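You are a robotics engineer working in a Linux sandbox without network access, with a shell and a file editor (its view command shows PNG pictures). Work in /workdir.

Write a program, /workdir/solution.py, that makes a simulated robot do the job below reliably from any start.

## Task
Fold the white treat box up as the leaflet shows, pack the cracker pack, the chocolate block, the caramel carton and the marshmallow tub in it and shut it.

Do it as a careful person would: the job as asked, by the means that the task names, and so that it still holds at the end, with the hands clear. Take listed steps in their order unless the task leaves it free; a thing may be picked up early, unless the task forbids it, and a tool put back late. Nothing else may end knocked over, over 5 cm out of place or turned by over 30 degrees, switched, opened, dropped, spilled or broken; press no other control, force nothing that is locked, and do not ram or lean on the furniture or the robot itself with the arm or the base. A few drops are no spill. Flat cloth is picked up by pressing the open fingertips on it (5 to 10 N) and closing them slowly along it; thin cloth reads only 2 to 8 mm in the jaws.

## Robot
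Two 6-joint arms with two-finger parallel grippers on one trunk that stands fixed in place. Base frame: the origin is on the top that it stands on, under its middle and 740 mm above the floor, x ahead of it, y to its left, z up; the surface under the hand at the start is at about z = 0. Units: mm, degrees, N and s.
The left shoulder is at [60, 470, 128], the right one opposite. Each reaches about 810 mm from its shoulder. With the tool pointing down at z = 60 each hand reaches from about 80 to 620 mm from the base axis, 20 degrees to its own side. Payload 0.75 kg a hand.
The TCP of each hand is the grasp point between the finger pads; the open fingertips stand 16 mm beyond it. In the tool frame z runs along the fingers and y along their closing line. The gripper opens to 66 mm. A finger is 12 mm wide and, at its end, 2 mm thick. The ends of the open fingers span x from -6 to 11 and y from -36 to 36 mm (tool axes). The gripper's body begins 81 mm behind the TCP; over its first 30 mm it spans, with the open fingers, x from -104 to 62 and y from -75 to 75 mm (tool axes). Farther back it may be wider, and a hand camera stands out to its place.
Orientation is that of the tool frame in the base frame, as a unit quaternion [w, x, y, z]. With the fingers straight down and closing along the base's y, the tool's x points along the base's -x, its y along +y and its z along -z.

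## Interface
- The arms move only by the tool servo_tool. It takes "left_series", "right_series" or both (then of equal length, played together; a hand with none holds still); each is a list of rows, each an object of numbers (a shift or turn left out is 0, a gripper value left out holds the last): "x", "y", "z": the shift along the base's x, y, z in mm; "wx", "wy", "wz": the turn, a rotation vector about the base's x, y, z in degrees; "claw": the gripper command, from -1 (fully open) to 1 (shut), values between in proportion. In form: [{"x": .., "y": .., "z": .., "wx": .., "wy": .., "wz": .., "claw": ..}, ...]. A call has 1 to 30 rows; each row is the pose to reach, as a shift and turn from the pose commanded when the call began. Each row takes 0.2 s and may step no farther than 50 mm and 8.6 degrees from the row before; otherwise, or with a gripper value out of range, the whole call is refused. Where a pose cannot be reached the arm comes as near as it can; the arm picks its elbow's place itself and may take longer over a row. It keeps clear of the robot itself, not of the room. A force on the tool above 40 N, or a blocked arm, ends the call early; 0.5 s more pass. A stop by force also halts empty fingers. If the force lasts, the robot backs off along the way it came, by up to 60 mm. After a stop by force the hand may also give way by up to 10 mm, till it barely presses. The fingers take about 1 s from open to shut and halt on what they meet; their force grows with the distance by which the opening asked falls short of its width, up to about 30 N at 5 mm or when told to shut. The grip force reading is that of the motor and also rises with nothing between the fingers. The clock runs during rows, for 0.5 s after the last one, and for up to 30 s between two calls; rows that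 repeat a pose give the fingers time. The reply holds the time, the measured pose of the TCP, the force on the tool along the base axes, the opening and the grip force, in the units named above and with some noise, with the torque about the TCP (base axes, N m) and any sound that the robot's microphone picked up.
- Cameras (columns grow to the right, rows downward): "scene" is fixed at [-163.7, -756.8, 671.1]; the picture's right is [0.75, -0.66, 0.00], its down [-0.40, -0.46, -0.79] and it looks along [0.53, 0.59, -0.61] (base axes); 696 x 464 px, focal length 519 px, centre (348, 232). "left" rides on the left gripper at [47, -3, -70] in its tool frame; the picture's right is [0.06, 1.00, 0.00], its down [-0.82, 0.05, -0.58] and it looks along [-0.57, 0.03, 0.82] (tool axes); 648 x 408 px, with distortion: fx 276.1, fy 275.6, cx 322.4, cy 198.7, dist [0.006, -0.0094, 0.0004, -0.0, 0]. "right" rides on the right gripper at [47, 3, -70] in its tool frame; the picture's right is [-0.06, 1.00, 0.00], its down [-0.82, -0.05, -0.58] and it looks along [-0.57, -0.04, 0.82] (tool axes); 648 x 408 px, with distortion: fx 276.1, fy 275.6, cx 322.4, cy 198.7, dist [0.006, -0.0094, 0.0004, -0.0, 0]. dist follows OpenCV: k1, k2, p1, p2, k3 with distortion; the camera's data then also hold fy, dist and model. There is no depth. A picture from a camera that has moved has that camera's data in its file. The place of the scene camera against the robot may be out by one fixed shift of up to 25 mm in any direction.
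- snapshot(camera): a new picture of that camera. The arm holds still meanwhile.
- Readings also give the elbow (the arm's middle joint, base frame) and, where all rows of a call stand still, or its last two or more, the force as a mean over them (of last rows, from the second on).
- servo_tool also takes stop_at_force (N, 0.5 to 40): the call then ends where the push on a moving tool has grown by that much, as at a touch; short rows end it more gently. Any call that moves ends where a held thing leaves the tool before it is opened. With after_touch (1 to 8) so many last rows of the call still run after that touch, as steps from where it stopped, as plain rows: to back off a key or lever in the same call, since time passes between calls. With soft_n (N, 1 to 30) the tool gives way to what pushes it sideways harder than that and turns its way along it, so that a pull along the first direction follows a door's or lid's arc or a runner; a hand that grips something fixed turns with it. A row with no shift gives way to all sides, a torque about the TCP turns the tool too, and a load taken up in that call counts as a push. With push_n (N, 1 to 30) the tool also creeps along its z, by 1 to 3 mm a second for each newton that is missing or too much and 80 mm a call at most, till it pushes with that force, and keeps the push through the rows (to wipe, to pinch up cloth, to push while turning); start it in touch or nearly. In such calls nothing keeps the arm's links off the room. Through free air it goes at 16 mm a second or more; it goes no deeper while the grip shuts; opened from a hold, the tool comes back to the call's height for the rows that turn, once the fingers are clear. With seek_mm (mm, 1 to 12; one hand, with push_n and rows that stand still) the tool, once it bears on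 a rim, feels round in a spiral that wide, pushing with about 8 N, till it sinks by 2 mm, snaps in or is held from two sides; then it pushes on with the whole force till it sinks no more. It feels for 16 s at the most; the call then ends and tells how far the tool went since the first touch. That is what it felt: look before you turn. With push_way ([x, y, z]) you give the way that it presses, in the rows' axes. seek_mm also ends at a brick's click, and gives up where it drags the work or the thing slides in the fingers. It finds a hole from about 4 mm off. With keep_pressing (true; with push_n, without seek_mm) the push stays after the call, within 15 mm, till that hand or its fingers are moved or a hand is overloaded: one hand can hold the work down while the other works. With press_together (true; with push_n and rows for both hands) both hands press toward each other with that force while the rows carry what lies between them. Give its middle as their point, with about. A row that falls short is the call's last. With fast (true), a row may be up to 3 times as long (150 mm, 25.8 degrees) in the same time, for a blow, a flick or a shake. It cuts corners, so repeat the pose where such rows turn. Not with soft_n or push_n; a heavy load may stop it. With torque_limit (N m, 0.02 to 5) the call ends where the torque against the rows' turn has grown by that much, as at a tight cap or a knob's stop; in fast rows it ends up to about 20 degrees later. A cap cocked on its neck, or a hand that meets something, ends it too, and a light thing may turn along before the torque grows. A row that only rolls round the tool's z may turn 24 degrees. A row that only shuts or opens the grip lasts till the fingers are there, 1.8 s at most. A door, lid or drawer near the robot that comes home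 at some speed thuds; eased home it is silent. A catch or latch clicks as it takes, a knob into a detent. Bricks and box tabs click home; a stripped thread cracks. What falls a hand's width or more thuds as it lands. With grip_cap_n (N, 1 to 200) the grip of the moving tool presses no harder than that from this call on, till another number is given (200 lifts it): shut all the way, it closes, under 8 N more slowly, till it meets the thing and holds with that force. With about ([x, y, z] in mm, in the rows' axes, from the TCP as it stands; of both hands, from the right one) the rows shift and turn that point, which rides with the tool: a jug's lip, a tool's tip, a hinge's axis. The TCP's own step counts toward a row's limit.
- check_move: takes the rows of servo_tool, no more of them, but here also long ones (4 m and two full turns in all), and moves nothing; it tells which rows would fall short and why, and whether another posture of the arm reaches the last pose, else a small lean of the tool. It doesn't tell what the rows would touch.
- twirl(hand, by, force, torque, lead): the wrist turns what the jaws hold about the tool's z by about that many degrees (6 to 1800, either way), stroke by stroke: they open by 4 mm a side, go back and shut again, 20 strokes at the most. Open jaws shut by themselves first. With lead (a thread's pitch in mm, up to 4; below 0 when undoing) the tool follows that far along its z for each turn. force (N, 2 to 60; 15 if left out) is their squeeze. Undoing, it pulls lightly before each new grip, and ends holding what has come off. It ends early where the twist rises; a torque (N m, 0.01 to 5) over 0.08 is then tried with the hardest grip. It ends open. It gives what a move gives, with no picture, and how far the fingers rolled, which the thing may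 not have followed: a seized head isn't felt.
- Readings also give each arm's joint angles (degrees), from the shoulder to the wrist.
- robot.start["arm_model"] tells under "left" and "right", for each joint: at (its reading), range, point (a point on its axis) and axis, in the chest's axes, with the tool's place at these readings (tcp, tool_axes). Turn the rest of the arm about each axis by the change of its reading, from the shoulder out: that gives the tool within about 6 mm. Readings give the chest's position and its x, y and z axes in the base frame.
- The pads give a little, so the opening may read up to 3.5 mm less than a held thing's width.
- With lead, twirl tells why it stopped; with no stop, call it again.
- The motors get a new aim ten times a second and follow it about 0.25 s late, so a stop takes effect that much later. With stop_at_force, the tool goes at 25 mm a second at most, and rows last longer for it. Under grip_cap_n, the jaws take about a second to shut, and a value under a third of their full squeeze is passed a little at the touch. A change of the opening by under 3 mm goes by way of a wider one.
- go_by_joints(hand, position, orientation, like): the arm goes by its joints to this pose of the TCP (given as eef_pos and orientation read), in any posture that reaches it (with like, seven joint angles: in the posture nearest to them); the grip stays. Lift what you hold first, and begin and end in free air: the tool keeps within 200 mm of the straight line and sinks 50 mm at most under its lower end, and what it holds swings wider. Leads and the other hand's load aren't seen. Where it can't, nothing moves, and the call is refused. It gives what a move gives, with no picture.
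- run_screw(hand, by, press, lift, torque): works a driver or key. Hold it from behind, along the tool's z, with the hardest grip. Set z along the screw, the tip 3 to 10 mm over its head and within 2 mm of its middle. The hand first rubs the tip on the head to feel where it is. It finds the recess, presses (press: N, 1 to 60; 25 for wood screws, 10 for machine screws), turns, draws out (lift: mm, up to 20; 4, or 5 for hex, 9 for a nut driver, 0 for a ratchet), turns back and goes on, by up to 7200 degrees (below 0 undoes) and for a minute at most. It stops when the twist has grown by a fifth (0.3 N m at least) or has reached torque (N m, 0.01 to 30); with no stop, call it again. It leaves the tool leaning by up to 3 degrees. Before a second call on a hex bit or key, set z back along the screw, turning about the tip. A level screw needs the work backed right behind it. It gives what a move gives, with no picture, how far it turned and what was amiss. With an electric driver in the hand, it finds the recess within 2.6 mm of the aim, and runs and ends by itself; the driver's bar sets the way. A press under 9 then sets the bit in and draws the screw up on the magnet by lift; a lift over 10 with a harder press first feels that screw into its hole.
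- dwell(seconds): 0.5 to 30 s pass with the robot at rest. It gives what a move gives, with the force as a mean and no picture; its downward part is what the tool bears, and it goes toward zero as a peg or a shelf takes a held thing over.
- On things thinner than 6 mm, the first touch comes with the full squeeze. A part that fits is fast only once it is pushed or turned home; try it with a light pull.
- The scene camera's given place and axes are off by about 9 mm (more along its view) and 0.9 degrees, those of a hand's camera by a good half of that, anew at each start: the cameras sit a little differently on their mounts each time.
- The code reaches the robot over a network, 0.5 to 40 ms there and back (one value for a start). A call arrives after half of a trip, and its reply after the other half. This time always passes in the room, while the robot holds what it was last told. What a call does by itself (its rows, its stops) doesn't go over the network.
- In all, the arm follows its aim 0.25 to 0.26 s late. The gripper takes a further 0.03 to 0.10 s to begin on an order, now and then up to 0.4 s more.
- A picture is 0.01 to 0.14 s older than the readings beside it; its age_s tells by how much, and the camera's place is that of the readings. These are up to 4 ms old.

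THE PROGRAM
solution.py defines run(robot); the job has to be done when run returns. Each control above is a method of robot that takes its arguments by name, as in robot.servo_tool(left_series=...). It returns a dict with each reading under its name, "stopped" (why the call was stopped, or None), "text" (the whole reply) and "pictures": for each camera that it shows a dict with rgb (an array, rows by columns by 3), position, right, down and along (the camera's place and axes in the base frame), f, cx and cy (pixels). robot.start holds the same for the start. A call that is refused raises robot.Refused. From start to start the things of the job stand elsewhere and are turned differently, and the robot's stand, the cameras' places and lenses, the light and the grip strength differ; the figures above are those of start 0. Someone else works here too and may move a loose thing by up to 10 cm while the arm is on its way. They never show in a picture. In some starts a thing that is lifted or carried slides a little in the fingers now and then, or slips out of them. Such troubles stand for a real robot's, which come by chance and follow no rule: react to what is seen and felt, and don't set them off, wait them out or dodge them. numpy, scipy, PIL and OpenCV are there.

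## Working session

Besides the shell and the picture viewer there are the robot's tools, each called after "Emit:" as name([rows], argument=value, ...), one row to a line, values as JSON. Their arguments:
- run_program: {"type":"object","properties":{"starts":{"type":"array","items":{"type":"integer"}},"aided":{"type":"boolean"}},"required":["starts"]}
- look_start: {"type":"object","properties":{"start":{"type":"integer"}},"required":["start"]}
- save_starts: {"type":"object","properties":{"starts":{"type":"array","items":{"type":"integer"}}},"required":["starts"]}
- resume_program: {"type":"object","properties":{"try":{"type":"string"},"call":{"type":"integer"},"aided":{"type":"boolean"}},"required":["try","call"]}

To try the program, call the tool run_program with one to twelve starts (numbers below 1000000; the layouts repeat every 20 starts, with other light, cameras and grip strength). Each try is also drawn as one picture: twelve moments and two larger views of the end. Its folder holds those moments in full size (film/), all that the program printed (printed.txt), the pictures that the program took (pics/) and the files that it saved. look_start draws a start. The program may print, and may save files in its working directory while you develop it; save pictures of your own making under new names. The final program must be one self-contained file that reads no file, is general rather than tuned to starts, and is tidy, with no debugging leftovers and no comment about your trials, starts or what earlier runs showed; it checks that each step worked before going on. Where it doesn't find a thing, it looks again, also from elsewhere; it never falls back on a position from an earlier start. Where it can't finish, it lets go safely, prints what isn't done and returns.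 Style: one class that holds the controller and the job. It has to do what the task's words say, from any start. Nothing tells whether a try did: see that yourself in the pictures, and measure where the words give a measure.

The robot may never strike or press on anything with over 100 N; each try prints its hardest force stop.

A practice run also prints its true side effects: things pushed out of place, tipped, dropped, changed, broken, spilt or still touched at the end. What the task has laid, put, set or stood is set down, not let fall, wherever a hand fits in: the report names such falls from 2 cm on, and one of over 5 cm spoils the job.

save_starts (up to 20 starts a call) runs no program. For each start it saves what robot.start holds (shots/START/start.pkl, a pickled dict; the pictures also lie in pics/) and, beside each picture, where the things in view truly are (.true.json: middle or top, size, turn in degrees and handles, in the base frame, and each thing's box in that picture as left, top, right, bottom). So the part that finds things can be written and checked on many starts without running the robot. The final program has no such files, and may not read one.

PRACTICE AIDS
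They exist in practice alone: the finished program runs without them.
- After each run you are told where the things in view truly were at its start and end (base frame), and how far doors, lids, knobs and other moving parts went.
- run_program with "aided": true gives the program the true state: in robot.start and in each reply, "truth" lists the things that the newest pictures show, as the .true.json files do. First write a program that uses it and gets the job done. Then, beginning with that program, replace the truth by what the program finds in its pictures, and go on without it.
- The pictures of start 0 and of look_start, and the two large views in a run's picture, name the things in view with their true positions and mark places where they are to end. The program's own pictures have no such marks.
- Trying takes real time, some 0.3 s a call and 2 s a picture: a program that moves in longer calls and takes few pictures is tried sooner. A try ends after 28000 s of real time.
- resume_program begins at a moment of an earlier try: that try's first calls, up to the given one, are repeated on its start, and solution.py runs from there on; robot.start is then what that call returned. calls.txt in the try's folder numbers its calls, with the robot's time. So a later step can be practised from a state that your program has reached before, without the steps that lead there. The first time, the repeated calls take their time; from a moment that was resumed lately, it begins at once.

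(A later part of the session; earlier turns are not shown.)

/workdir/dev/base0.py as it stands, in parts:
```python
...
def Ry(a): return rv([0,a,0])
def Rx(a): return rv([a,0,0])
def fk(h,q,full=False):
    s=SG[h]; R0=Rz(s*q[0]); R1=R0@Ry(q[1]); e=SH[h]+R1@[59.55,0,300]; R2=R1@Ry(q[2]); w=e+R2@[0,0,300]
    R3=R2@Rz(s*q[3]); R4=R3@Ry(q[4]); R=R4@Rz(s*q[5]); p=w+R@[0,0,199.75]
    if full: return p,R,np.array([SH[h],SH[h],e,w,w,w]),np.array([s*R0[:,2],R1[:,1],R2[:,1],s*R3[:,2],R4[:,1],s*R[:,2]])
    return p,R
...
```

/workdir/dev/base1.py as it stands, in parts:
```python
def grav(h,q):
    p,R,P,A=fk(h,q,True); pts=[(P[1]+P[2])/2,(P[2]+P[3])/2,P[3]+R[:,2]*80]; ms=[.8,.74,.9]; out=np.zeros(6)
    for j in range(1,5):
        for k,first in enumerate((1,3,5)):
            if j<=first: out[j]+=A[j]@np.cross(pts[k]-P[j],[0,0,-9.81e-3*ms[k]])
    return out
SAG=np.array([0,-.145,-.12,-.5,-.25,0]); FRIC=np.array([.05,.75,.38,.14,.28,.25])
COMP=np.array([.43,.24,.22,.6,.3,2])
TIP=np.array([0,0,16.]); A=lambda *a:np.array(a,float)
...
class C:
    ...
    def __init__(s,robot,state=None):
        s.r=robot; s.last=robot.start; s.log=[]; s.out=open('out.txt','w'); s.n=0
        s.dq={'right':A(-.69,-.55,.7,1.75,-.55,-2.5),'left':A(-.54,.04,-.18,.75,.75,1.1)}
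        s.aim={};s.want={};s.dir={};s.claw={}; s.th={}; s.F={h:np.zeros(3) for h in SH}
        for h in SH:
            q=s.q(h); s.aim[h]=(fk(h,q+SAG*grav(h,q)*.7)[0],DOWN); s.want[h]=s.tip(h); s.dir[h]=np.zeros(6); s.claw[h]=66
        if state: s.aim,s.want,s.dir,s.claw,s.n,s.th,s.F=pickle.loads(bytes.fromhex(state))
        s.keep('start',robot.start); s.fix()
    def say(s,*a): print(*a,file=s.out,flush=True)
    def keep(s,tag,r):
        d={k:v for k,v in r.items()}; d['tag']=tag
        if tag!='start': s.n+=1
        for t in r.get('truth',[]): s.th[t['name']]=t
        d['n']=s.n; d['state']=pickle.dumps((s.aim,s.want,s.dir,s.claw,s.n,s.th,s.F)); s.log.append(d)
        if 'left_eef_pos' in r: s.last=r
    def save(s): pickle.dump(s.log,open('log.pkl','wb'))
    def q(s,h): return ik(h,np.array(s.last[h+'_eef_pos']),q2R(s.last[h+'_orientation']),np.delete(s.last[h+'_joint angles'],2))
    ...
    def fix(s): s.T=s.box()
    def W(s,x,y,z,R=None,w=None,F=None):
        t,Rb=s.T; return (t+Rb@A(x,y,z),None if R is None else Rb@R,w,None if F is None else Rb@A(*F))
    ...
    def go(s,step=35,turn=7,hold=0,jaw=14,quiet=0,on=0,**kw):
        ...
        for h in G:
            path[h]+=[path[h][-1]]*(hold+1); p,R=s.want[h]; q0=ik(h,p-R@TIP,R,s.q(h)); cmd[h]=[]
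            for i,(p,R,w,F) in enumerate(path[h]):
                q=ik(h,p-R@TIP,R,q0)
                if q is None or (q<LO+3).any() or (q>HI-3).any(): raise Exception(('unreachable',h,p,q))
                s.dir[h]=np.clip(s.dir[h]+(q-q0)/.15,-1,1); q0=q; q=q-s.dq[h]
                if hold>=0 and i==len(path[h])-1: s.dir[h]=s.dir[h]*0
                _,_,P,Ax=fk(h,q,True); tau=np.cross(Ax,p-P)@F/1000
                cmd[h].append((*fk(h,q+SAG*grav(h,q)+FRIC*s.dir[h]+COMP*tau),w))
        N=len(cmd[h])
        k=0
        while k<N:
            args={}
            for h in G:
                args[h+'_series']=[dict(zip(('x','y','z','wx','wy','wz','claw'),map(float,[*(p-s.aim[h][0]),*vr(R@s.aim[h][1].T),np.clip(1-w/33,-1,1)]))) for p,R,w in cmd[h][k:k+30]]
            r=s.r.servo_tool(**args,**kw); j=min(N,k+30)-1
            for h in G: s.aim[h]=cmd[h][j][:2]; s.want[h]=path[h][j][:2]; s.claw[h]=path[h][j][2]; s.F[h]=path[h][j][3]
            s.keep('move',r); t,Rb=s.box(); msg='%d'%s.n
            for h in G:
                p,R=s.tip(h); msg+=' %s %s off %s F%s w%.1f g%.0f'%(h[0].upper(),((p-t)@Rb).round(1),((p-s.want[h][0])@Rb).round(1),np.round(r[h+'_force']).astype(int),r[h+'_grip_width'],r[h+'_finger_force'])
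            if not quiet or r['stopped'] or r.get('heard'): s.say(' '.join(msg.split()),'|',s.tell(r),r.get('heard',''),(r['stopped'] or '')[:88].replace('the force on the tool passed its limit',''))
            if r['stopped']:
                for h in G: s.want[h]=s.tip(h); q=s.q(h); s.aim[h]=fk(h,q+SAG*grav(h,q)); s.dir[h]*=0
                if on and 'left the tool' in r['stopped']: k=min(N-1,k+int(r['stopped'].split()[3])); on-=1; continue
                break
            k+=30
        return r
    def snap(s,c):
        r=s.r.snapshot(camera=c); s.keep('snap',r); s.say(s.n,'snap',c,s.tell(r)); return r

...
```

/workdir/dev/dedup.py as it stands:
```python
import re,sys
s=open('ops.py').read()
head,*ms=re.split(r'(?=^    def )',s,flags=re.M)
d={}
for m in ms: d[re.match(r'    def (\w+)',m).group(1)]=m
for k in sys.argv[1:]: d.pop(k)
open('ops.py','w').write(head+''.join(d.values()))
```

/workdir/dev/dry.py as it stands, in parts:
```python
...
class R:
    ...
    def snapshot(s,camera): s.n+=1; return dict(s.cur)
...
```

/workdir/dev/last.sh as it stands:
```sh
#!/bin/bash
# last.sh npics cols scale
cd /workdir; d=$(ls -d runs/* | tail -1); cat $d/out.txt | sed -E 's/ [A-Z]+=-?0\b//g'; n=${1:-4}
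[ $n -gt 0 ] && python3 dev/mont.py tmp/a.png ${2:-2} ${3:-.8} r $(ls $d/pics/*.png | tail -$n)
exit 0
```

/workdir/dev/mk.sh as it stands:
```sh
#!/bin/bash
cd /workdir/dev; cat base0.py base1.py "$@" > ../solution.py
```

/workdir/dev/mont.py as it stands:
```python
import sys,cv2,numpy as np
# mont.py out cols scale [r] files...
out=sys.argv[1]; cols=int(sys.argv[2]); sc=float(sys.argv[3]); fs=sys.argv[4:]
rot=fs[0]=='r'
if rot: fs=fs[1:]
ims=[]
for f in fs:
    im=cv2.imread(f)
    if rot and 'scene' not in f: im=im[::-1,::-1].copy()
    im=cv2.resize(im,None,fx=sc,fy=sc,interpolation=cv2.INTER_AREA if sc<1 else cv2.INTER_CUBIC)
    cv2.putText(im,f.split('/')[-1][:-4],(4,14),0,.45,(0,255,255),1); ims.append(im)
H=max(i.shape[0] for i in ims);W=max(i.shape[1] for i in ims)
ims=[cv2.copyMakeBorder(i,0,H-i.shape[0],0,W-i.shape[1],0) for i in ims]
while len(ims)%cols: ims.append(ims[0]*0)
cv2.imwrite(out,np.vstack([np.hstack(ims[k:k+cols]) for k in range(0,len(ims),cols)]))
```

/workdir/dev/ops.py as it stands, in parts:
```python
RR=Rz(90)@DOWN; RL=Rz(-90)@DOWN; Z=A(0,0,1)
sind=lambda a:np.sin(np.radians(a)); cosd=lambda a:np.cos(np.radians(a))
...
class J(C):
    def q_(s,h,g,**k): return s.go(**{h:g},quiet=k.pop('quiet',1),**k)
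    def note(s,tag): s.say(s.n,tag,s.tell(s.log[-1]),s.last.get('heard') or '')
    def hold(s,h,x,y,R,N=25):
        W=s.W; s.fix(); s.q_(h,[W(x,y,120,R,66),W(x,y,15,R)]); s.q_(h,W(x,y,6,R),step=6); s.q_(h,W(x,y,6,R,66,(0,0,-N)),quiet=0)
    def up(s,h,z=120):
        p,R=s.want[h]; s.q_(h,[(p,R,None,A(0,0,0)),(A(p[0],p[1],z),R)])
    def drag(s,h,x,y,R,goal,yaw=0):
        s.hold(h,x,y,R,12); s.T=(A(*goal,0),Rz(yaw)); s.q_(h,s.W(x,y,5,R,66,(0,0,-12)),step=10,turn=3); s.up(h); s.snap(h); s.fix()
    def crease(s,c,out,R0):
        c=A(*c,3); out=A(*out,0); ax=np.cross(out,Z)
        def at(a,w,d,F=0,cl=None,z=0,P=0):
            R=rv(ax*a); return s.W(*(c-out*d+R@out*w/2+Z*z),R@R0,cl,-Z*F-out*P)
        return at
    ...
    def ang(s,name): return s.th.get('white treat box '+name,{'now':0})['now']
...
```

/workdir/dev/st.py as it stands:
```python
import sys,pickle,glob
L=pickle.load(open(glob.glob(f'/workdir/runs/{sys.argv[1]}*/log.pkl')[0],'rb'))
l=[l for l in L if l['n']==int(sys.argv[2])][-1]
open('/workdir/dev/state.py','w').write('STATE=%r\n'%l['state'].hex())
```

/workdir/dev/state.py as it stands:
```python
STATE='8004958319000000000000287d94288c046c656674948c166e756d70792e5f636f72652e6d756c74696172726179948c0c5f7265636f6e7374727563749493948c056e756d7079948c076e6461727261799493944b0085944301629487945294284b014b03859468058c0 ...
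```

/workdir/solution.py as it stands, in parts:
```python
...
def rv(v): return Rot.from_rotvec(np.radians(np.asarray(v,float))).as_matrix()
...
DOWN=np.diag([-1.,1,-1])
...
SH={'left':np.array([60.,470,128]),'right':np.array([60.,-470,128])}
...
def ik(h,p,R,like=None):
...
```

Emit:
resume_program(try="033_start10", call=145, aided=true)

```text
start 10: the program crashed; ended at 427 s after 82 calls; force stops 1, the hardest at 40 N; side effects: none; picture: runs/034_start10/film.png
truly, at the start (base frame, mm): white treat box middle [231.0, -58.0, 2.0], turned 179.0 degrees; cracker pack middle [262.0, 212.0, 15.0], turned -36.0 degrees; white treat box inside top [231.0, -59.0, 3.0], turned 179.0 degrees; chocolate block middle [365.0, 211.0, 10.0], turned -32.0 degrees; caramel carton middle [356.0, 350.0, 15.0], turned -102.0 degrees; marshmallow tub middle [55.0, 145.0, 18.0], turned 95.0 degrees; white treat box lid flap middle [228.0, -405.0, 2.0], turned to 0.0 degrees (shut 90.0, open 0.0); white treat box left lid wing middle [335.0, -298.0, 2.0], turned to 0.0 degrees (shut 90.0, open 0.0); coconut collar middle [350.0, 440.0, 15.0], turned -90.0 degrees; top shoot middle [460.0, 477.0, 29.0], turned -90.0 degrees; large trunk ring middle [375.0, 545.0, 8.0], turned -90.0 degrees; white treat box lid middle [229.0, -294.0, 2.0], turned to 0.0 degrees (shut 90.0, open 0.0); small coconut middle [460.0, 529.0, 21.0], turned -90.0 degrees; medium trunk ring middle [290.0, 545.0, 8.0], turned -90.0 degrees; palm crown middle [230.0, 440.0, 13.0], turned -90.0 degrees; small coconut middle [460.0, 581.0, 21.0], turned -90.0 degrees
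truly, at the end (base frame, mm): white treat box middle [222.0, 57.0, 2.0], turned 170.0 degrees; cracker pack middle [262.0, 212.0, 15.0], turned -36.0 degrees; white treat box inside top [222.0, 55.0, 3.0], turned 170.0 degrees; chocolate block middle [365.0, 211.0, 10.0], turned -32.0 degrees; caramel carton middle [356.0, 350.0, 15.0], turned -102.0 degrees; marshmallow tub middle [55.0, 145.0, 18.0], turned 95.0 degrees; white treat box left lid wing middle [278.0, -196.0, 17.0], turned to 56.3 degrees (shut 90.0, open 0.0); white treat box wall top middle [238.0, 149.0, 50.0], turned to 83.1 degrees (shut 90.0, open 0.0); white treat box front wall middle [239.0, 152.0, 26.0], turned to 89.4 degrees (shut 90.0, open 0.0); white treat box inner wall middle [238.0, 145.0, 27.0], turned to 96.0 degrees (shut 90.0, open 0.0); white treat box lid middle [182.0, -176.0, 2.0], turned to 0.0 degrees (shut 90.0, open 0.0); white treat box right front ear middle [177.0, 159.0, 26.0], turned to 89.6 degrees (shut 90.0, open 0.0); white treat box left back ear middle [271.0, -46.0, 26.0], turned to 90.7 degrees (shut 90.0, open 0.0); white treat box lid flap middle [163.0, -286.0, 2.0], turned to 0.5 degrees (shut 90.0, open 0.0); white treat box back wall middle [202.0, -62.0, 2.0], turned to -0.0 degrees (shut 90.0, open 0.0); white treat box left side middle [313.0, 41.0, 26.0], turned to 88.8 degrees (shut 90.0, open 0.0)
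truly, parts that move: white treat box lid flap turns from 90 (shut) to 0 (open) degrees: 0 at the start, 0 to 0.5 on the way, 0.5 at the end; white treat box left lid wing turns from 90 (shut) to 0 (open) degrees: 0 at the start, 0 to 101.4 on the way, 56.3 at the end; white treat box lid turns from 90 (shut) to 0 (open) degrees: 0 at the start, -0.2 to 0.2 on the way, 0 at the end; white treat box inner wall turns from 90 (shut) to 0 (open) degrees: 63.8 at the start, 63.8 to 109.7 on the way, 96 at the end; white treat box front wall turns from 90 (shut) to 0 (open) degrees: 88.7 at the start, 88.7 to 90 on the way, 89.4 at the end; white treat box wall top turns from 90 (shut) to 0 (open) degrees: 95.6 at the start, 70.4 to 95.6 on the way, 83.1 at the end; white treat box back wall turns from 90 (shut) to 0 (open) degrees: 0.2 at the start, -0.2 to 0.3 on the way, -0 at the end; white treat box left side turns from 90 (shut) to 0 (open) degrees: 89.9 at the start, 88.3 to 89.9 on the way, 88.8 at the end
Traceback (most recent call last):
  File "solution.py", line 258, in run
    b.fold('right',n+' lid wing',(87.6*sx,-250),(sx,0),38.5,RR); b.over('right',n+' lid wing',(87.6*sx,-250),(sx,0),38.5,RR,end=176)
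    ~~~~~~^^^^^^^^^^^^^^^^^^^^^^^^^^^^^^^^^^^^^^^^^^^^^^^^^^^^^
  File "solution.py", line 219, in fold
    raise Exception('not folded')
Exception: not folded
```

```bash
cd /workdir/dev; ./last.sh 2 2 .8 | grep -v snap
```

```text
151 R [ 0.7 -32.4 2.6] off [ 0.7 -2.4 -3.4] F[ 1 2 13] w65.0 g0 | box [237, -86, 2] 179 t0 LS=89 RS=89 LFE=90 RFE=90 FW=90 WT=81 IW=98 LBE=-11 RBE=-22  
158 L [-2.6 50.8 7.6] off [-2.5 0.7 1.6] F[-4 4 12] w65.9 g0 | box [263, 43, 2] 179 t0   
160 ear box [263, 43, 2] 179 t0 LBE=78 
161 R [ 89. -59.3 10.6] off [ 0. -2.5 -4.4] F[-1 -1 -2] w12.1 g0 | box [263, 44, 2] 179 t0 LBE=169  
162 rest box [263, 44, 2] 179 t0 LBE=91 
164 ear box [263, 44, 2] 179 t0 RBE=80 
165 R [-89.6 -60.6 11.4] off [ 1.5 -3.4 -3.6] F[ 0 -2 0] w8.1 g2 | box [265, 46, 2] 179 t0 WT=83 IW=96 RBE=172  
166 rest box [265, 46, 2] 179 t0 RBE=91 
# left lid wing
180 4 w51.3 g8 N22 | 0 w42.3 g0 N28 | 0 w37.6 g0 N38 rest 0 box [266, 45, 2] 179 t0  
191 4 w51.9 g7 N21 | 5 w43.1 g0 N25 | 5 w39.7 g0 N35 rest 5 box [264, 45, 2] 179 t0 LW=5 
200 5 w59.1 g12 N29 | 36 w53.5 g7 N27 | 58 w45.8 g8 N30 rest 27 box [261, 46, 2] 178 t0 LW=27 
207 R [ 88.3 -252.6 13.2] off [11. -3.7 3.8] F[-1 0 4] w28.3 g0 | box [259, 46, 2] 176 t0 LW=93  stopped in row 10 (right hand):  at 40 N (the read
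209 28 w56.1 g5 N28 | 80 w42.0 g2 N24 | 93 w28.3 g0 N4 rest 52 box [249, 49, 2] 175 t0 LW=52 
218 59 w54.4 g0 N23 | 99 w37.7 g6 N22 | 96 w14.0 g0 N16 rest 55 box [234, 53, 2] 173 t0 LW=55 
227 60 w54.8 g0 N25 | 98 w38.5 g8 N22 | 101 w18.8 g12 N19 rest 56 box [222, 57, 2] 170 t0  
```

```bash
cd /workdir/dev; python3 - <<'E'
s=open('base1.py').read()
s=s.replace("q+SAG*grav(h,q)+FRIC*s.dir[h]+COMP*tau)","q+s.bias[h]+SAG*grav(h,q)+FRIC*s.dir[h]+COMP*tau)")
s=s.replace("s.aim={};s.want={};","s.bias={h:np.zeros(6) for h in SH}; s.aim={};s.want={};")
s=s.replace("    def snap(s,c):\n        r=s.r.snapshot(camera=c); s.keep('snap',r); s.say","""    def trim(s,h):
        p,R=s.want[h]; q=s.q(h); s.bias[h]+=ik(h,p-R@TIP,R,q)-s.dq[h]-q
    def snap(s,c):
        r=s.r.snapshot(camera=c); s.keep('snap',r); s.say""")
open('base1.py','w').write(s)
E
cat >> ops.py <<'E'
    def stroke(s,h,name,c,out,L,R0,N=20,P=5,cap=15,top=36):
        at=s.crease(c,out,R0); s.fix(); s.q_(h,at(0,66,10,0,66,60)); s.snap(h); s.fix(); log=[]; d=66-L
        def tell(r): log.append('%.0f w%.1f g%.0f N%.0f'%(s.ang(name),r[h+'_grip_width'],r[h+'_finger_force'],r[h+'_force'][2])); return r
        s.q_(h,[at(-4,66,d-5,z=25),at(-4,66,d-5,z=10)]); s.trim(h)
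        s.q_(h,[at(-4,66,d-5,z=1.6),at(-4,66,d-5,3,z=1.6),at(-4,66,d+2,3,z=1.6),at(-4,66,d+2,N,z=1.6)],step=3.5)
        r=tell(s.q_(h,[at(a,66,d+2,N,np.interp(a,[-3.5,-.5],[66,50]),z=max(0,-66*sind(a)-3),P=np.interp(a,[-3,-1.5],[0,P])) for a in np.linspace(-3.5,-.5,8)],hold=-1,grip_cap_n=cap))
        w=r[h+'_grip_width']; d2=w-L; path=[]
        for th in np.arange(3,top+1,3):
            v=A(L*cosd(th)+d2,L*sind(th)-1.5); path.append((np.degrees(np.arctan2(v[1],v[0])),np.hypot(*v)))
        d=d+2-(66-w)/2
        for part in np.array_split(path,3):
            if r['stopped']: break
            r=tell(s.q_(h,[at(a,w,d,N,w-9,P=P) for a,w in part],hold=-1)); a,w=part[-1]
        s.q_(h,[at(a-8,w,d,8,66),at(5,66,d,0,66,z=3)],jaw=8,grip_cap_n=200); s.q_(h,at(0,66,10,0,66,z=60)); s.note(' | '.join(log)+' rest %.0f'%s.ang(name))
    def sweep(s,h,c,out,L,R0,end):
        c=A(*c,1.5); out=A(*out,0); ax=np.cross(out,Z); W=s.W; s.fix(); r=L-11
        def at(u,z,a,f=Z*0):
            R=rv(ax*a); return W(*(c+out*u+Z*z-R@out*33),R@R0,66,f)
        def arc(th,F): return at(r*cosd(th)+1.5*sind(th),r*sind(th)-1.5*cosd(th),np.interp(th,[60,150],[-36,-15]),F*(Z*cosd(th)-out*sind(th)))
        s.q_(h,[at(L+8,60,-36),at(L+8,12,-36)]); s.trim(h)
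        s.q_(h,[at(L+8,2,-36),at(r,2,-36)]+[arc(t,8) for t in range(10,91,8)],step=5,hold=-1); s.note('scoop')
        s.q_(h,[arc(t,9) for t in np.linspace(98,end,11)],hold=1,quiet=0)
        s.q_(h,[arc(t,0) for t in np.linspace(end-10,.5*end-15,6)]+[at(30,L+25,-25)],step=12); s.note('rest')
E
python3 dedup.py fold over; python3 st.py 034 166; cat > e9.py <<'E'
def run(robot):
    b=J(robot,STATE); W=b.W
    try:
        b.up('left'); b.q_('right',W(0,-270,100,RR,66)); b.q_('left',W(0,-100,110,HL,66))
        for n,c,o,L,R,cap in (('left lid wing',(87.6,-275),(1,0),39.4,RR,14),('right lid wing',(-87.6,-275),(-1,0),39.4,RR,17),('lid flap',(0,-327),(0,-1),41.2,DOWN,15)):
            b.say('#',n)
            for k in range(5):
                b.stroke('right',n,c,o,L,R,cap=cap)
                if b.ang(n)>6: break
            else: return
            b.hold('left',0,-170,HL,20); b.sweep('right',c,o,L,R,174); b.up('left',70)
        b.snap('left'); b.snap('scene')
    finally: b.save()
E
./mk.sh state.py ops.py e9.py; sed -i 's/else: return/else: pass/' ../solution.py; python3 dry.py 10 034 166; ./mk.sh state.py ops.py e9.py
```

```text
169 {'gap': 9}
223 {'xmax': 448}
224 {'xmax': 456}
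225 {'gap': 11}
228 {'gap': 2}
230 {'gap': 10}
236 {'gap': 13}
237 {'gap': 9}
238 {'gap': 10}
240 {'gap': 11}
246 {'gap': 13}
247 {'gap': 9}
248 {'gap': 10}
250 {'gap': 11}
256 {'gap': 13}
257 {'gap': 9}
258 {'gap': 10}
260 {'gap': 11}
266 {'gap': 13}
267 {'gap': 9}
268 {'gap': 10}
270 {'gap': 11}
276 {'gap': 13}
277 {'gap': 9}Traceback (most recent call last):
  File "/workdir/dev/dry.py", line 29, in <module>
    S.run(R(int(sys.argv[1]))); print('dry ok')
    ~~~~~^^^^^^^^^^^^^^^^^^^^^
  File "/workdir/solution.py", line 249, in run
    b.hold('left',0,-170,HL,20); b.sweep('right',c,o,L,R,174); b.up('left',70)
    ~~~~~~^^^^^^^^^^^^^^^^^^^^^
  File "/workdir/solution.py", line 176, in hold
    W=s.W; s.fix(); s.q_(h,[W(x,y,120,R,66),W(x,y,15,R)]); s.q_(h,W(x,y,6,R),step=6); s.q_(h,W(x,y,6,R,66,(0,0,-N)),quiet=0)
                    ~~~~^^^^^^^^^^^^^^^^^^^^^^^^^^^^^^^^^
  File "/workdir/solution.py", line 173, in q_
    def q_(s,h,g,**k): return s.go(**{h:g},quiet=k.pop('quiet',1),**k)
                              ~~~~^^^^^^^^^^^^^^^^^^^^^^^^^^^^^^^^^^^^
  File "/workdir/solution.py", line 141, in go
    r=s.r.servo_tool(**args,**kw); j=min(N,k+30)-1
  File "/workdir/dev/dry.py", line 19, in servo_tool
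    assert np.linalg.norm(n[0]-s.p[h][0])<50 and np.linalg.norm(K.vr(n[1]@s.p[h][1].T))<8.6,(s.n,i)
           ^^^^^^^^^^^^^^^^^^^^^^^^^^^^^^^^^^^^^^^^^^^^^^^^^^^^^^^^^^^^^^^^^^^^^^^^^^^^^^^^
AssertionError: (278, 2)
```

```bash
cd /workdir/dev; cat >> ops.py <<'E'
    def stroke(s,h,name,c,out,L,R0,end=176,N=18,P=4,cap=15,amax=38):
        at=s.crease(c,out,R0); s.fix(); s.q_(h,at(0,66,20,0,66,65)); s.snap(h); s.fix(); log=[]; th0=s.ang(name)
        def tell(r): log.append('%.0f w%.1f g%.0f N%.0f'%(s.ang(name),r[h+'_grip_width'],r[h+'_finger_force'],np.linalg.norm(r[h+'_force']))); return r
        def chord(th,r,d): return A(r*cosd(th)+1.5*sind(th)+d,r*sind(th)-1.5*cosd(th)-1.5)
        u0=chord(th0,L,0)[0]
        if th0<6:
            d=68-L; a0=-3
            s.q_(h,[at(-4,66,d-7,z=25),at(-4,66,d-7,z=10)]); s.trim(h)
            s.q_(h,[at(-4,66,d-7,z=1.6),at(-4,66,d-7,3,z=1.6),at(-4,66,d,3,z=1.6),at(-4,66,d,N,z=1.6)],step=3.5)
            r=tell(s.q_(h,[at(a,66,d,N,np.interp(a,[-3.5,-.5],[66,52]),z=max(0,-66*sind(a)-3),P=np.interp(a,[-3,-1.5],[0,P])) for a in np.linspace(-3.5,-.5,8)],hold=-1,grip_cap_n=cap))
            w=r[h+'_grip_width']; d2=w-u0; d-=(66-w)/2
        else:
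            d=d2=min(L+7,65-u0); a0=-1.5
            s.q_(h,[at(a0,66,d-6,z=50),at(a0,66,d-6,z=10)],step=20); s.trim(h)
            s.q_(h,[at(a0,66,d,z=5),at(a0,66,d),at(a0,66,d,N)],step=4)
            r=tell(s.q_(h,at(a0,d+u0,d,N,d+u0-7,P=P),jaw=4,hold=0,grip_cap_n=cap))
        hh=chord(th0,L,d2)@[-sind(a0),cosd(a0)]; path=[]; rt=min(L-10,30)
        for th in np.arange(th0+6,(end if d2>L+1 else 130)+1,4):
            v=chord(th,L,d2); t=chord(th,rt,d2); a=np.degrees(np.arctan2(v[1],v[0])-np.arcsin(min(hh/np.hypot(*v),.8)))
            if path and th>90: a=max(a,path[-1][0]+2)
            if a>amax and th-amax<30: break
            a=min(a,amax,np.degrees(np.arctan2(t[1],t[0])) if th>90 else 90)
            w=v@[cosd(a),sind(a)] if th-a<90 else (d2*sind(th)+1.5+1.5*cosd(th))/sind(th-a) if a==amax else np.hypot(*t)
            path.append((a,w,np.interp(th-a,[70,110],[8,3]),P*np.interp(th-a,[50,80],[1,0])))
        for part in np.array_split(path,3):
            if r['stopped']: break
            r=tell(s.q_(h,[at(a,w,d,N,w-sh,P=p) for a,w,sh,p in part],hold=-1,on=3)); a,w=part[-1][:2]
        if not r['stopped']: s.q_(h,[at(a,w,d,N/2,min(66,w+3)) for a,w,_,_ in path[::-3]]+[at(0,66,d,N/2,66)],on=2,grip_cap_n=200)
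        s.q_(h,[at(0,66,d,0,66,z=3),at(0,66,d-8,z=15),at(0,66,20,z=65)],step=15); s.note(' | '.join(log)+' rest %.0f'%s.ang(name))
    def fold(s,h,name,c,o,L,R,goal,**k):
        s.say('#',name)
        for i in range(8):
            s.stroke(h,name,c,o,L,R,**k)
            if s.ang(name)>goal: return
E
python3 dedup.py sweep; cat > e9.py <<'E'
def run(robot):
    b=J(robot,STATE); W=b.W
    try:
        b.up('left'); b.q_('right',W(0,-270,100,RR,66)); b.q_('left',W(0,100,150,RL,66))
        for n,c,o,L,R,cap in (('left lid wing',(87.6,-235),(1,0),39.4,RR,14),('right lid wing',(-87.6,-235),(-1,0),39.4,RR,17),('lid flap',(0,-327),(0,-1),41.2,DOWN,15)):
            b.fold('right',n,c,o,L,R,90,cap=cap)
        b.snap('left'); b.snap('scene')
    finally: b.save()
E
./mk.sh state.py ops.py e9.py; python3 dry.py 10 034 166
```

```text
dry ok
```

Emit:
resume_program(try="034_start10", call=166, aided=true)

```text
start 10: the program ran to its end; ended at 576 s after 151 calls; force stops 17, the hardest at 51 N; side effects: none; picture: runs/035_start10/film.png
truly, at the start (base frame, mm): white treat box middle [231.0, -58.0, 2.0], turned 179.0 degrees; cracker pack middle [262.0, 212.0, 15.0], turned -36.0 degrees; white treat box inside top [231.0, -59.0, 3.0], turned 179.0 degrees; chocolate block middle [365.0, 211.0, 10.0], turned -32.0 degrees; caramel carton middle [356.0, 350.0, 15.0], turned -102.0 degrees; marshmallow tub middle [55.0, 145.0, 18.0], turned 95.0 degrees; white treat box lid flap middle [228.0, -405.0, 2.0], turned to 0.0 degrees (shut 90.0, open 0.0); white treat box left lid wing middle [335.0, -298.0, 2.0], turned to 0.0 degrees (shut 90.0, open 0.0); coconut collar middle [350.0, 440.0, 15.0], turned -90.0 degrees; top shoot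 middle [460.0, 477.0, 29.0], turned -90.0 degrees; large trunk ring middle [375.0, 545.0, 8.0], turned -90.0 degrees; white treat box lid middle [229.0, -294.0, 2.0], turned to 0.0 degrees (shut 90.0, open 0.0); small coconut middle [460.0, 529.0, 21.0], turned -90.0 degrees; medium trunk ring middle [290.0, 545.0, 8.0], turned -90.0 degrees; palm crown middle [230.0, 440.0, 13.0], turned -90.0 degrees; small coconut middle [460.0, 581.0, 21.0], turned -90.0 degrees
truly, at the end (base frame, mm): white treat box middle [250.0, 84.0, 2.0], turned 168.0 degrees; cracker pack middle [263.0, 218.0, 15.0], turned -31.0 degrees; white treat box inside top [249.0, 82.0, 3.0], turned 168.0 degrees; chocolate block middle [365.0, 211.0, 10.0], turned -32.0 degrees; caramel carton middle [356.0, 350.0, 15.0], turned -102.0 degrees; marshmallow tub middle [55.0, 145.0, 18.0], turned 95.0 degrees; white treat box lid flap middle [180.0, -256.0, 2.0], turned to 1.4 degrees (shut 90.0, open 0.0); white treat box wall top middle [268.0, 176.0, 50.0], turned to 83.1 degrees (shut 90.0, open 0.0); white treat box lid middle [202.0, -148.0, 2.0], turned to 0.0 degrees (shut 90.0, open 0.0); white treat box inner wall middle [268.0, 172.0, 27.0], turned to 96.0 degrees (shut 90.0, open 0.0); white treat box front wall middle [269.0, 179.0, 26.0], turned to 89.4 degrees (shut 90.0, open 0.0); white treat box left lid wing middle [286.0, -168.0, 20.0], turned to 92.8 degrees (shut 90.0, open 0.0); white treat box right lid wing middle [118.0, -134.0, 20.0], turned to 94.2 degrees (shut 90.0, open 0.0); white treat box left side middle [340.0, 66.0, 26.0], turned to 88.8 degrees (shut 90.0, open 0.0); white treat box right side middle [160.0, 102.0, 26.0], turned to 89.3 degrees (shut 90.0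, open 0.0); white treat box left back ear middle [295.0, -20.0, 26.0], turned to 90.5 degrees (shut 90.0, open 0.0)
truly, parts that move: white treat box lid flap turns from 90 (shut) to 0 (open) degrees: 0 at the start, 0 to 1.4 on the way, 1.4 at the end; white treat box left lid wing turns from 90 (shut) to 0 (open) degrees: 0 at the start, 0 to 172 on the way, 92.8 at the end; white treat box lid turns from 90 (shut) to 0 (open) degrees: 0 at the start, 0 to 0.3 on the way, 0 at the end; white treat box front wall turns from 90 (shut) to 0 (open) degrees: 89.5 at the start, 89.4 to 89.5 on the way, 89.4 at the end; white treat box inner wall turns from 90 (shut) to 0 (open) degrees: 98.2 at the start, 96 to 98.2 on the way, 96 at the end; white treat box wall top turns from 90 (shut) to 0 (open) degrees: 80.9 at the start, 80.9 to 83.1 on the way, 83.1 at the end; white treat box right front ear turns from 90 (shut) to 0 (open) degrees: 89.6 at the start, 89.6 to 89.6 on the way, 89.6 at the end; white treat box left front ear turns from 90 (shut) to 0 (open) degrees: 89.6 at the start, 89.6 to 89.6 on the way, 89.6 at the end
```

```bash
cd /workdir/dev; ./last.sh 2 2 .8 | grep -v snap
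```

```text
# left lid wing
179 2 w58.5 g12 N23 | 0 w48.7 g0 N21 | 0 w45.4 g0 N21 | 0 w41.8 g0 N21 rest 0 box [265, 45, 2] 179 t0  
189 3 w59.6 g15 N23 | 2 w52.6 g0 N22 | 2 w50.6 g0 N19 | 2 w46.1 g0 N19 rest 2 box [263, 44, 2] 179 t0 LS=89 LW=2 
199 6 w60.4 g15 N23 | 24 w59.1 g15 N22 | 13 w46.5 g0 N21 | 13 w41.8 g0 N18 rest 13 box [261, 43, 2] 178 t0 LW=13 
209 13 w64.1 g14 N27 | 48 w51.6 g2 N21 | 53 w36.2 g7 N27 | 54 w36.1 g15 N34 rest 26 box [250, 45, 2] 175 t0 LW=26 
219 26 w62.4 g10 N25 | 64 w49.4 g2 N20 | 90 w36.6 g3 N24 | 114 w14.6 g0 N26 rest 60 box [242, 45, 2] 173 t0 LW=60 
226 R [ 77.6 -236.3 12.6] off [ 1.9 -0.8 2.2] F[1 0 1] w33.6 g0 | box [237, 50, 2] 170 t0 LW=96  stopped in row 9 (right hand):  at 47 N (the readi
227 64 w58.2 g2 N23 | 100 w44.7 g5 N19 | 96 w33.6 g0 N1 rest 73 box [231, 53, 2] 167 t0 LW=73 
237 75 w52.9 g0 N23 | 113 w43.7 g6 N19 | 148 w26.5 g0 N31 | 172 w14.5 g1 N23 rest 93 box [232, 53, 2] 167 t0 LW=93 
# right lid wing
247 4 w61.6 g15 N19 | 21 w56.2 g10 N17 | 40 w53.7 g11 N30 | 55 w46.2 g6 N28 rest 24 box [238, 52, 2] 168 t0 RW=24 
257 24 w62.4 g10 N22 | 62 w49.8 g2 N25 | 101 w33.7 g0 N23 | 128 w16.1 g1 N22 rest 64 box [240, 51, 2] 169 t0 RW=64 
267 68 w58.2 g1 N22 | 103 w46.2 g5 N28 | 145 w28.8 g0 N25 | 172 w15.1 g1 N21 rest 94 box [239, 50, 2] 169 t0 RW=94 
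# lid flap
271 R [ -1.6 -342.8 1.2] off [-1.6 -9.7 -1.1] F[-1 -2 5] w66.0 g1 | box [239, 50, 2] 169 t0   stopped in row 8 (right hand):  at 45 N (the readi
272 R [ -1.2 -342.8 1.1] off [-1.1 -7. -1.6] F[3 6 1] w65.8 g0 | box [240, 53, 2] 169 t0   stopped in row 3 (right hand):  at 41 N (the readi
273 0 w65.8 g0 N7 rest 0 box [240, 53, 2] 169 t0  
277 R [ -0.2 -342.3 1.1] off [-0.2 -9.2 -1.2] F[-2 -2 5] w65.9 g0 | box [240, 53, 2] 169 t0   stopped in row 9 (right hand):  at 40 N (the readi
278 R [ -1.2 -341.7 1. ] off [ 0.2 -5.9 -1.7] F[4 7 0] w66.0 g0 | box [241, 56, 2] 169 t0   stopped in row 3 (right hand):  at 51 N (the readi
279 0 w66.0 g0 N8 rest 0 box [241, 56, 2] 169 t0  
283 R [ -0.6 -342.2 1.2] off [-0.6 -9. -1.1] F[-2 -1 6] w66.0 g1 | box [241, 56, 2] 169 t0   stopped in row 9 (right hand):  at 40 N (the readi
284 R [ -0.4 -341.2 1.2] off [-0.7 -6. -1.5] F[-2 1 6] w65.3 g0 | box [241, 58, 2] 169 t0   stopped in row 3 (right hand):  at 48 N (the readi
285 0 w65.3 g0 N6 rest 0 box [243, 62, 2] 169 t0  
289 R [ -1.3 -341. 1.1] off [-1.3 -7.9 -1.2] F[1 2 7] w66.0 g0 | box [243, 62, 2] 169 t0   stopped in row 8 (right hand):  at 43 N (the readi
290 R [ -1.6 -340.6 0.8] off [-1.1 -5.8 -1.9] F[1 2 3] w65.4 g0 | box [243, 63, 2] 169 t0   stopped in row 3 (right hand):  at 50 N (the readi
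291 0 w65.4 g0 N4 rest 1 box [245, 67, 2] 169 t0  
295 R [ -1.3 -342.9 0.9] off [-0.6 -9.7 -1.4] F[-1 -2 6] w66.0 g0 | box [245, 67, 2] 169 t0   stopped in row 8 (right hand):  at 40 N (the readi
296 R [ -0.6 -342.2 0.9] off [-0.3 -6.9 -1.9] F[-1 0 5] w64.4 g0 | box [245, 69, 2] 169 t0   stopped in row 3 (right hand):  at 49 N (the readi
297 1 w64.4 g0 N5 rest 1 box [245, 73, 2] 169 t0  
301 R [ 0.3 -341.8 1.3] off [ 0.2 -8.7 -1. ] F[0 0 3] w66.0 g0 | box [245, 73, 2] 169 t0   stopped in row 8 (right hand):  at 43 N (the readi
302 R [ -0.6 -340.1 1. ] off [ 0.2 -7.3 -1.7] F[-1 0 -1] w62.3 g1 | box [245, 72, 2] 169 t0   stopped in row 3 (right hand):  at 46 N (the readi
303 1 w62.3 g1 N1 rest 1 box [247, 77, 2] 169 t0  
307 R [ -0.1 -342.4 0.8] off [ 0.2 -9.3 -1.5] F[-1 -3 0] w66.0 g0 | box [247, 77, 2] 169 t0   stopped in row 10 (right hand):  at 40 N (the read
308 R [ 0.9 -342.5 1.1] off [ 0.5 -7.3 -1.6] F[ 2 3 -1] w65.7 g0 | box [247, 79, 2] 169 t0   stopped in row 3 (right hand):  at 40 N (the readi
309 1 w65.7 g0 N4 rest 1 box [248, 81, 2] 169 t0  
313 R [ -0.1 -341.8 1.1] off [-0.4 -8.8 -1.2] F[-1 -3 1] w65.9 g0 | box [248, 81, 2] 169 t0   stopped in row 11 (right hand):  at 40 N (the read
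314 R [ -0.3 -341.6 1.2] off [-0. -6.3 -1.5] F[ 3 5 -2] w65.6 g0 | box [249, 83, 2] 169 t0   stopped in row 3 (right hand):  at 45 N (the readi
315 1 w65.6 g0 N6 rest 1 box [250, 84, 2] 168 t0  
```

```bash
cd /workdir/dev; sed -i "s/s.aim\[h\]=fk(h,q+SAG\*grav(h,q)); s.dir\[h\]\*=0/s.aim[h]=fk(h,q+SAG*grav(h,q)); s.dir[h]*=0; s.F[h]=s.F[h]*0/" base1.py
python3 - <<'E'
s=open('ops.py').read()
s=s.replace("hold=-1,grip_cap_n=cap))","hold=-1,grip_cap_n=20))").replace("hold=0,grip_cap_n=cap))","hold=0,grip_cap_n=float(np.interp(th0,[8,30],[17,11]))))")
s=s.replace("for a,w,sh,p in part],hold=-1,on=3))","for a,w,sh,p in part],hold=-1,on=3,**({} if part[0][0]==path[0][0] else dict(grip_cap_n=16 if th0<6 else 12))))")
open('ops.py','w').write(s)
from base0 import *
import itertools
tf=FRIC/COMP
for r in (200,250,300,350,400,450,500,550,580):
    out=[]
    for tilt in (-35,0,35):
        R=Ry(-tilt)@DOWN; p=np.array([60+r,-470,16.]); q=ik('right',p,R)
        if q is None: out.append(None); continue
        _,_,P,Ax=fk('right',q,True); Jt=np.hstack([np.cross(Ax,p-P)/1000,Ax]); M=np.linalg.inv(Jt)[:3]*tf
        qd=ik('right',p-[0,0,1],R)-q
        out.append((int(max(np.linalg.norm((M@s)[[0,2]]+[0,18]) for s in itertools.product((-1,1),repeat=6))),(M@np.sign(qd.round(5))).round()))
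    print(r,out)
E
python3 st.py 035 267; cat > e9.py <<'E'
def run(robot):
    b=J(robot,STATE); W=b.W
    try:
        b.drag('right',0,-180,RR,(240,65),17)
        b.fold('right','lid flap',(0,-327),(0,-1),41.2,DOWN,90)
        b.snap('left'); b.snap('scene')
    finally: b.save()
E
./mk.sh state.py ops.py e9.py
```

```text
Traceback (most recent call last):
  File "<stdin>", line 7, in <module>
NameError: name 'FRIC' is not defined
```

Emit:
resume_program(try="035_start10", call=267, aided=true)

```text
start 10: the program ran to its end; ended at 588 s after 47 calls; force stops 2, the hardest at 47 N; side effects: none; picture: runs/036_start10/film.png
truly, at the start (base frame, mm): white treat box middle [231.0, -58.0, 2.0], turned 179.0 degrees; cracker pack middle [262.0, 212.0, 15.0], turned -36.0 degrees; white treat box inside top [231.0, -59.0, 3.0], turned 179.0 degrees; chocolate block middle [365.0, 211.0, 10.0], turned -32.0 degrees; caramel carton middle [356.0, 350.0, 15.0], turned -102.0 degrees; marshmallow tub middle [55.0, 145.0, 18.0], turned 95.0 degrees; white treat box lid flap middle [228.0, -405.0, 2.0], turned to 0.0 degrees (shut 90.0, open 0.0); white treat box left lid wing middle [335.0, -298.0, 2.0], turned to 0.0 degrees (shut 90.0, open 0.0); coconut collar middle [350.0, 440.0, 15.0], turned -90.0 degrees; top shoot middle [460.0, 477.0, 29.0], turned -90.0 degrees; large trunk ring middle [375.0, 545.0, 8.0], turned -90.0 degrees; white treat box lid middle [229.0, -294.0, 2.0], turned to 0.0 degrees (shut 90.0, open 0.0); small coconut middle [460.0, 529.0, 21.0], turned -90.0 degrees; medium trunk ring middle [290.0, 545.0, 8.0], turned -90.0 degrees; palm crown middle [230.0, 440.0, 13.0], turned -90.0 degrees; small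 coconut middle [460.0, 581.0, 21.0], turned -90.0 degrees
truly, at the end (base frame, mm): white treat box middle [277.0, 117.0, 2.0], turned -179.0 degrees; cracker pack middle [259.0, 252.0, 15.0], turned -6.0 degrees; white treat box inside top [277.0, 115.0, 3.0], turned -179.0 degrees; chocolate block middle [374.0, 243.0, 10.0], turned -23.0 degrees; caramel carton middle [356.0, 350.0, 15.0], turned -102.0 degrees; marshmallow tub middle [55.0, 145.0, 18.0], turned 95.0 degrees; white treat box lid flap middle [282.0, -210.0, 21.0], turned to 93.6 degrees (shut 90.0, open 0.0); white treat box lid middle [281.0, -120.0, 2.0], turned to 0.0 degrees (shut 90.0, open 0.0); white treat box wall top middle [276.0, 210.0, 50.0], turned to 83.1 degrees (shut 90.0, open 0.0); white treat box left lid wing middle [367.0, -122.0, 20.0], turned to 92.7 degrees (shut 90.0, open 0.0); white treat box right lid wing middle [195.0, -124.0, 20.0], turned to 94.0 degrees (shut 90.0, open 0.0); white treat box inner wall middle [276.0, 206.0, 27.0], turned to 96.0 degrees (shut 90.0, open 0.0); white treat box right side middle [185.0, 115.0, 26.0], turned to 89.3 degrees (shut 90.0, open 0.0); white treat box left side middle [369.0, 118.0, 26.0], turned to 88.8 degrees (shut 90.0, open 0.0); white treat box right back ear middle [214.0, 22.0, 26.0], turned to 90.2 degrees (shut 90.0, open 0.0); white treat box left back ear middle [344.0, 24.0, 26.0], turned to 90.3 degrees (shut 90.0, open 0.0)
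truly, parts that move: white treat box lid flap turns from 90 (shut) to 0 (open) degrees: 0 at the start, 0 to 172 on the way, 93.6 at the end; white treat box left lid wing turns from 90 (shut) to 0 (open) degrees: 0 at the start, 0 to 172 on the way, 92.7 at the end; white treat box lid turns from 90 (shut) to 0 (open) degrees: 0 at the start, -0.1 to 0.6 on the way, 0 at the end; white treat box inner wall turns from 90 (shut) to 0 (open) degrees: 96 at the start, 96 to 96 on the way, 96 at the end; white treat box front wall turns from 90 (shut) to 0 (open) degrees: 89.4 at the start, 89.4 to 89.4 on the way, 89.4 at the end; white treat box wall top turns from 90 (shut) to 0 (open) degrees: 83.1 at the start, 83.1 to 83.1 on the way, 83.1 at the end; white treat box right back ear turns from 90 (shut) to 0 (open) degrees: 91.1 at the start, 90.2 to 91.1 on the way, 90.2 at the end; white treat box right front ear turns from 90 (shut) to 0 (open) degrees: 89.6 at the start, 89.6 to 89.6 on the way, 89.6 at the end
```

```bash
cd /workdir/dev; ./last.sh 2 2 .8 | grep -v snap
```

```text
270 R [ -1.2 -183. 2.6] off [-1.3 -3.1 -3.4] F[ 0 -1 8] w65.8 g0 | box [239, 50, 2] 169 t0 RFE=90 FW=89 WT=83 IW=96 LBE=91 RBE=90 LW=93 RW=94  
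# lid flap
283 4 w58.7 g24 N35 | 23 w54.6 g15 N30 | 40 w52.5 g11 N26 | 16 w41.1 g0 N23 rest 16 box [275, 104, 2] -179 t0 FL=16 
291 R [ 0.6 -340.4 18. ] off [ 1.2 -17.2 9. ] F[ 0 -2 0] w34.3 g2 | box [276, 117, 2] -179 t0 FL=61  stopped in row 6 (right hand):  at 40 N (the readi
292 16 w62.4 g10 N15 | 58 w52.2 g4 N25 | 78 w42.0 g11 N32 | 61 w34.3 g2 N2 rest 40 box [277, 123, 2] -179 t0 FL=40 
302 46 w58.8 g2 N18 | 83 w45.4 g0 N20 | 112 w32.6 g0 N20 | 147 w18.4 g0 N22 rest 74 box [277, 122, 2] -179 t0 FL=74 
312 74 w54.0 g0 N17 | 112 w43.3 g2 N24 | 150 w26.5 g0 N23 | 172 w16.2 g1 N19 rest 94 box [277, 117, 2] -179 t0 FL=94 
```

```bash
cd /workdir/dev; cat >> ops.py <<'E'
    def grab(s,h):
        W=s.W; s.fix(); R=Rx(-30)@RL
        s.hold(h,0,55,R,12)
    def lift(s,h):
        W=s.W; s.fix()
        def at(b,w,o=20): return W(*(A(0,-96.6,1.5)+Rx(-b)@A(0,-229,o)),Rx(-.8*b)@DOWN,w)
        s.q_(h,[at(0,40,90),at(0,40,18)],step=20); s.q_(h,at(0,0,18),hold=2)
        s.q_(h,[at(b,0,18) for b in range(5,51,5)],quiet=0); s.q_(h,[at(b,0,18) for b in range(45,20,-5)]); s.q_(h,[at(25,40,18),at(25,40,80)]); s.note('rest')
    def lidpose(s,b,l,o=0,r=160,F=0,a=35):
        T=A(0,-96.6,1.5)+Rx(-b)@A(0,-47.8,0)+Rx(-b-l)@A(0,-r,-3.5-o)
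        return s.W(*T,Rx(a)@RR,50,Rx(-b-l)@Z*F)
E
python3 st.py 036 314; cat > e9.py <<'E'
def run(robot):
    b=J(robot,STATE); W=b.W; at=b.lidpose; h='right'
    try:
        b.grab('left'); b.lift(h)
        b.q_(h,[W(0,-350,160,Rx(35)@RR,50),W(0,-350,55),at(22,0,18,r=160)])
        for bs in (range(24,61,6),range(66,91,6)): b.q_(h,[at(t,0,F=1.5) for t in bs],quiet=0)
        b.snap('left')
        for ls in (range(5,31,5),range(35,46,5),range(50,56,5)): b.q_(h,[at(90,t,F=2) for t in ls],quiet=0)
        b.snap('left'); b.q_('left',[W(0,55,6,None,None,(0,0,0)),W(0,85,62),W(0,200,90)])
        for ls in (range(60,76,5),range(78,85,3),range(87,91,3)): b.q_(h,[at(88,t+2,F=2) for t in ls],quiet=0)
        b.snap('left'); b.q_(h,at(90,90,F=8),quiet=0,hold=2); b.q_(h,at(90,90,60),quiet=0,hold=3,step=10); b.snap('left'); b.snap('scene')
    finally: b.save()
E
./mk.sh state.py ops.py e9.py; python3 dry.py 10 036 314
```

```text
Traceback (most recent call last):
  File "/workdir/dev/dry.py", line 29, in <module>
    S.run(R(int(sys.argv[1]))); print('dry ok')
    ~~~~~^^^^^^^^^^^^^^^^^^^^^
  File "/workdir/solution.py", line 264, in run
    b.grab('left'); b.lift(h)
                    ~~~~~~^^^
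  File "/workdir/solution.py", line 257, in lift
    s.q_(h,[at(b,0,18) for b in range(5,51,5)],quiet=0); s.q_(h,[at(b,0,18) for b in range(45,20,-5)]); s.q_(h,[at(25,40,18),at(25,40,80)]); s.note('rest')
    ~~~~^^^^^^^^^^^^^^^^^^^^^^^^^^^^^^^^^^^^^^^^^^^^^^^
  File "/workdir/solution.py", line 173, in q_
    def q_(s,h,g,**k): return s.go(**{h:g},quiet=k.pop('quiet',1),**k)
                              ~~~~^^^^^^^^^^^^^^^^^^^^^^^^^^^^^^^^^^^^
  File "/workdir/solution.py", line 130, in go
    if q is None or (q<LO+3).any() or (q>HI-3).any(): raise Exception(('unreachable',h,p,q))
                                                      ^^^^^^^^^^^^^^^^^^^^^^^^^^^^^^^^^^^^^^
Exception: ('unreachable', 'right', array([ 281.2768167 , -129.14064671,  176.15537495]), array([ 64.87986507,  33.85616351,  54.85551706, -17.93400698,
       123.10861803,  58.41689759]))
```

```bash
cd /workdir/dev; sed -i 's/Rx(-.8\*b)@DOWN/Rx(-.7*b)@DOWN/; s/range(5,51,5)\],quiet=0); s.q_(h,\[at(b,0,18) for b in range(45,20,-5)\]); s.q_(h,\[at(25,40,18),at(25,40,80)\])/range(5,41,5)],quiet=0); s.q_(h,[at(b,0,18) for b in range(35,15,-5)]); s.q_(h,[at(18,40,18),at(18,40,80)])/' ops.py; sed -i 's/W(0,-350,55),at(22,0,18,r=160)/W(0,-345,30),at(16,0,30,r=170)/; s/range(24,61,6)/range(18,61,6)/' e9.py; ./mk.sh state.py ops.py e9.py; python3 dry.py 10 036 314
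```

```text
dry ok
```

Emit:
resume_program(try="036_start10", call=314, aided=true)

```text
start 10: the program ran to its end; ended at 627 s after 25 calls; force stops 1, the hardest at 40 N; side effects: none; picture: runs/037_start10/film.png
truly, at the start (base frame, mm): white treat box middle [231.0, -58.0, 2.0], turned 179.0 degrees; cracker pack middle [262.0, 212.0, 15.0], turned -36.0 degrees; white treat box inside top [231.0, -59.0, 3.0], turned 179.0 degrees; chocolate block middle [365.0, 211.0, 10.0], turned -32.0 degrees; caramel carton middle [356.0, 350.0, 15.0], turned -102.0 degrees; marshmallow tub middle [55.0, 145.0, 18.0], turned 95.0 degrees; white treat box lid flap middle [228.0, -405.0, 2.0], turned to 0.0 degrees (shut 90.0, open 0.0); white treat box left lid wing middle [335.0, -298.0, 2.0], turned to 0.0 degrees (shut 90.0, open 0.0); coconut collar middle [350.0, 440.0, 15.0], turned -90.0 degrees; top shoot middle [460.0, 477.0, 29.0], turned -90.0 degrees; large trunk ring middle [375.0, 545.0, 8.0], turned -90.0 degrees; white treat box lid middle [229.0, -294.0, 2.0], turned to 0.0 degrees (shut 90.0, open 0.0); small coconut middle [460.0, 529.0, 21.0], turned -90.0 degrees; medium trunk ring middle [290.0, 545.0, 8.0], turned -90.0 degrees; palm crown middle [230.0, 440.0, 13.0], turned -90.0 degrees; small coconut middle [460.0, 581.0, 21.0], turned -90.0 degrees
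truly, at the end (base frame, mm): white treat box middle [276.0, 127.0, 2.0], turned -179.0 degrees; cracker pack middle [259.0, 255.0, 15.0], turned -4.0 degrees; chocolate block middle [374.0, 246.0, 10.0], turned -23.0 degrees; caramel carton middle [356.0, 350.0, 15.0], turned -102.0 degrees; marshmallow tub middle [55.0, 145.0, 18.0], turned 95.0 degrees; white treat box wall top middle [275.0, 221.0, 49.0], turned to 94.4 degrees (shut 90.0, open 0.0); white treat box inner wall middle [275.0, 217.0, 25.0], turned to 84.8 degrees (shut 90.0, open 0.0); white treat box front wall middle [275.0, 225.0, 26.0], turned to 89.4 degrees (shut 90.0, open 0.0); white treat box left front ear middle [337.0, 222.0, 26.0], turned to 89.6 degrees (shut 90.0, open 0.0); white treat box right front ear middle [212.0, 220.0, 26.0], turned to 89.6 degrees (shut 90.0, open 0.0); white treat box left side middle [368.0, 129.0, 26.0], turned to 89.7 degrees (shut 90.0, open 0.0); white treat box right side middle [185.0, 126.0, 26.0], turned to 89.7 degrees (shut 90.0, open 0.0); palm crown middle [230.0, 440.0, 13.0], turned -90.0 degrees; coconut collar middle [350.0, 440.0, 15.0], turned -90.0 degrees; white treat box left back ear middle [342.0, 36.0, 27.0], turned to 90.2 degrees (shut 90.0, open 0.0); white treat box right back ear middle [213.0, 34.0, 27.0], turned to 90.2 degrees (shut 90.0, open 0.0)
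truly, parts that move: white treat box lid flap turns from 90 (shut) to 0 (open) degrees: 0 at the start, 0 to 172 on the way, 118.8 at the end; white treat box left lid wing turns from 90 (shut) to 0 (open) degrees: 0 at the start, 0 to 92.8 on the way, 92.7 at the end; white treat box lid turns from 90 (shut) to 0 (open) degrees: 0 at the start, -2.1 to 26.9 on the way, 6.6 at the end; white treat box right lid wing turns from 90 (shut) to 0 (open) degrees: 94.2 at the start, 94 to 94.2 on the way, 94 at the end; white treat box wall top turns from 90 (shut) to 0 (open) degrees: 83.1 at the start, 83.1 to 94.4 on the way, 94.4 at the end; white treat box inner wall turns from 90 (shut) to 0 (open) degrees: 96 at the start, 84.8 to 96 on the way, 84.8 at the end; white treat box front wall turns from 90 (shut) to 0 (open) degrees: 89.4 at the start, 89.4 to 89.6 on the way, 89.4 at the end; white treat box right back ear turns from 90 (shut) to 0 (open) degrees: 90.5 at the start, 90.2 to 90.5 on the way, 90.2 at the end
```

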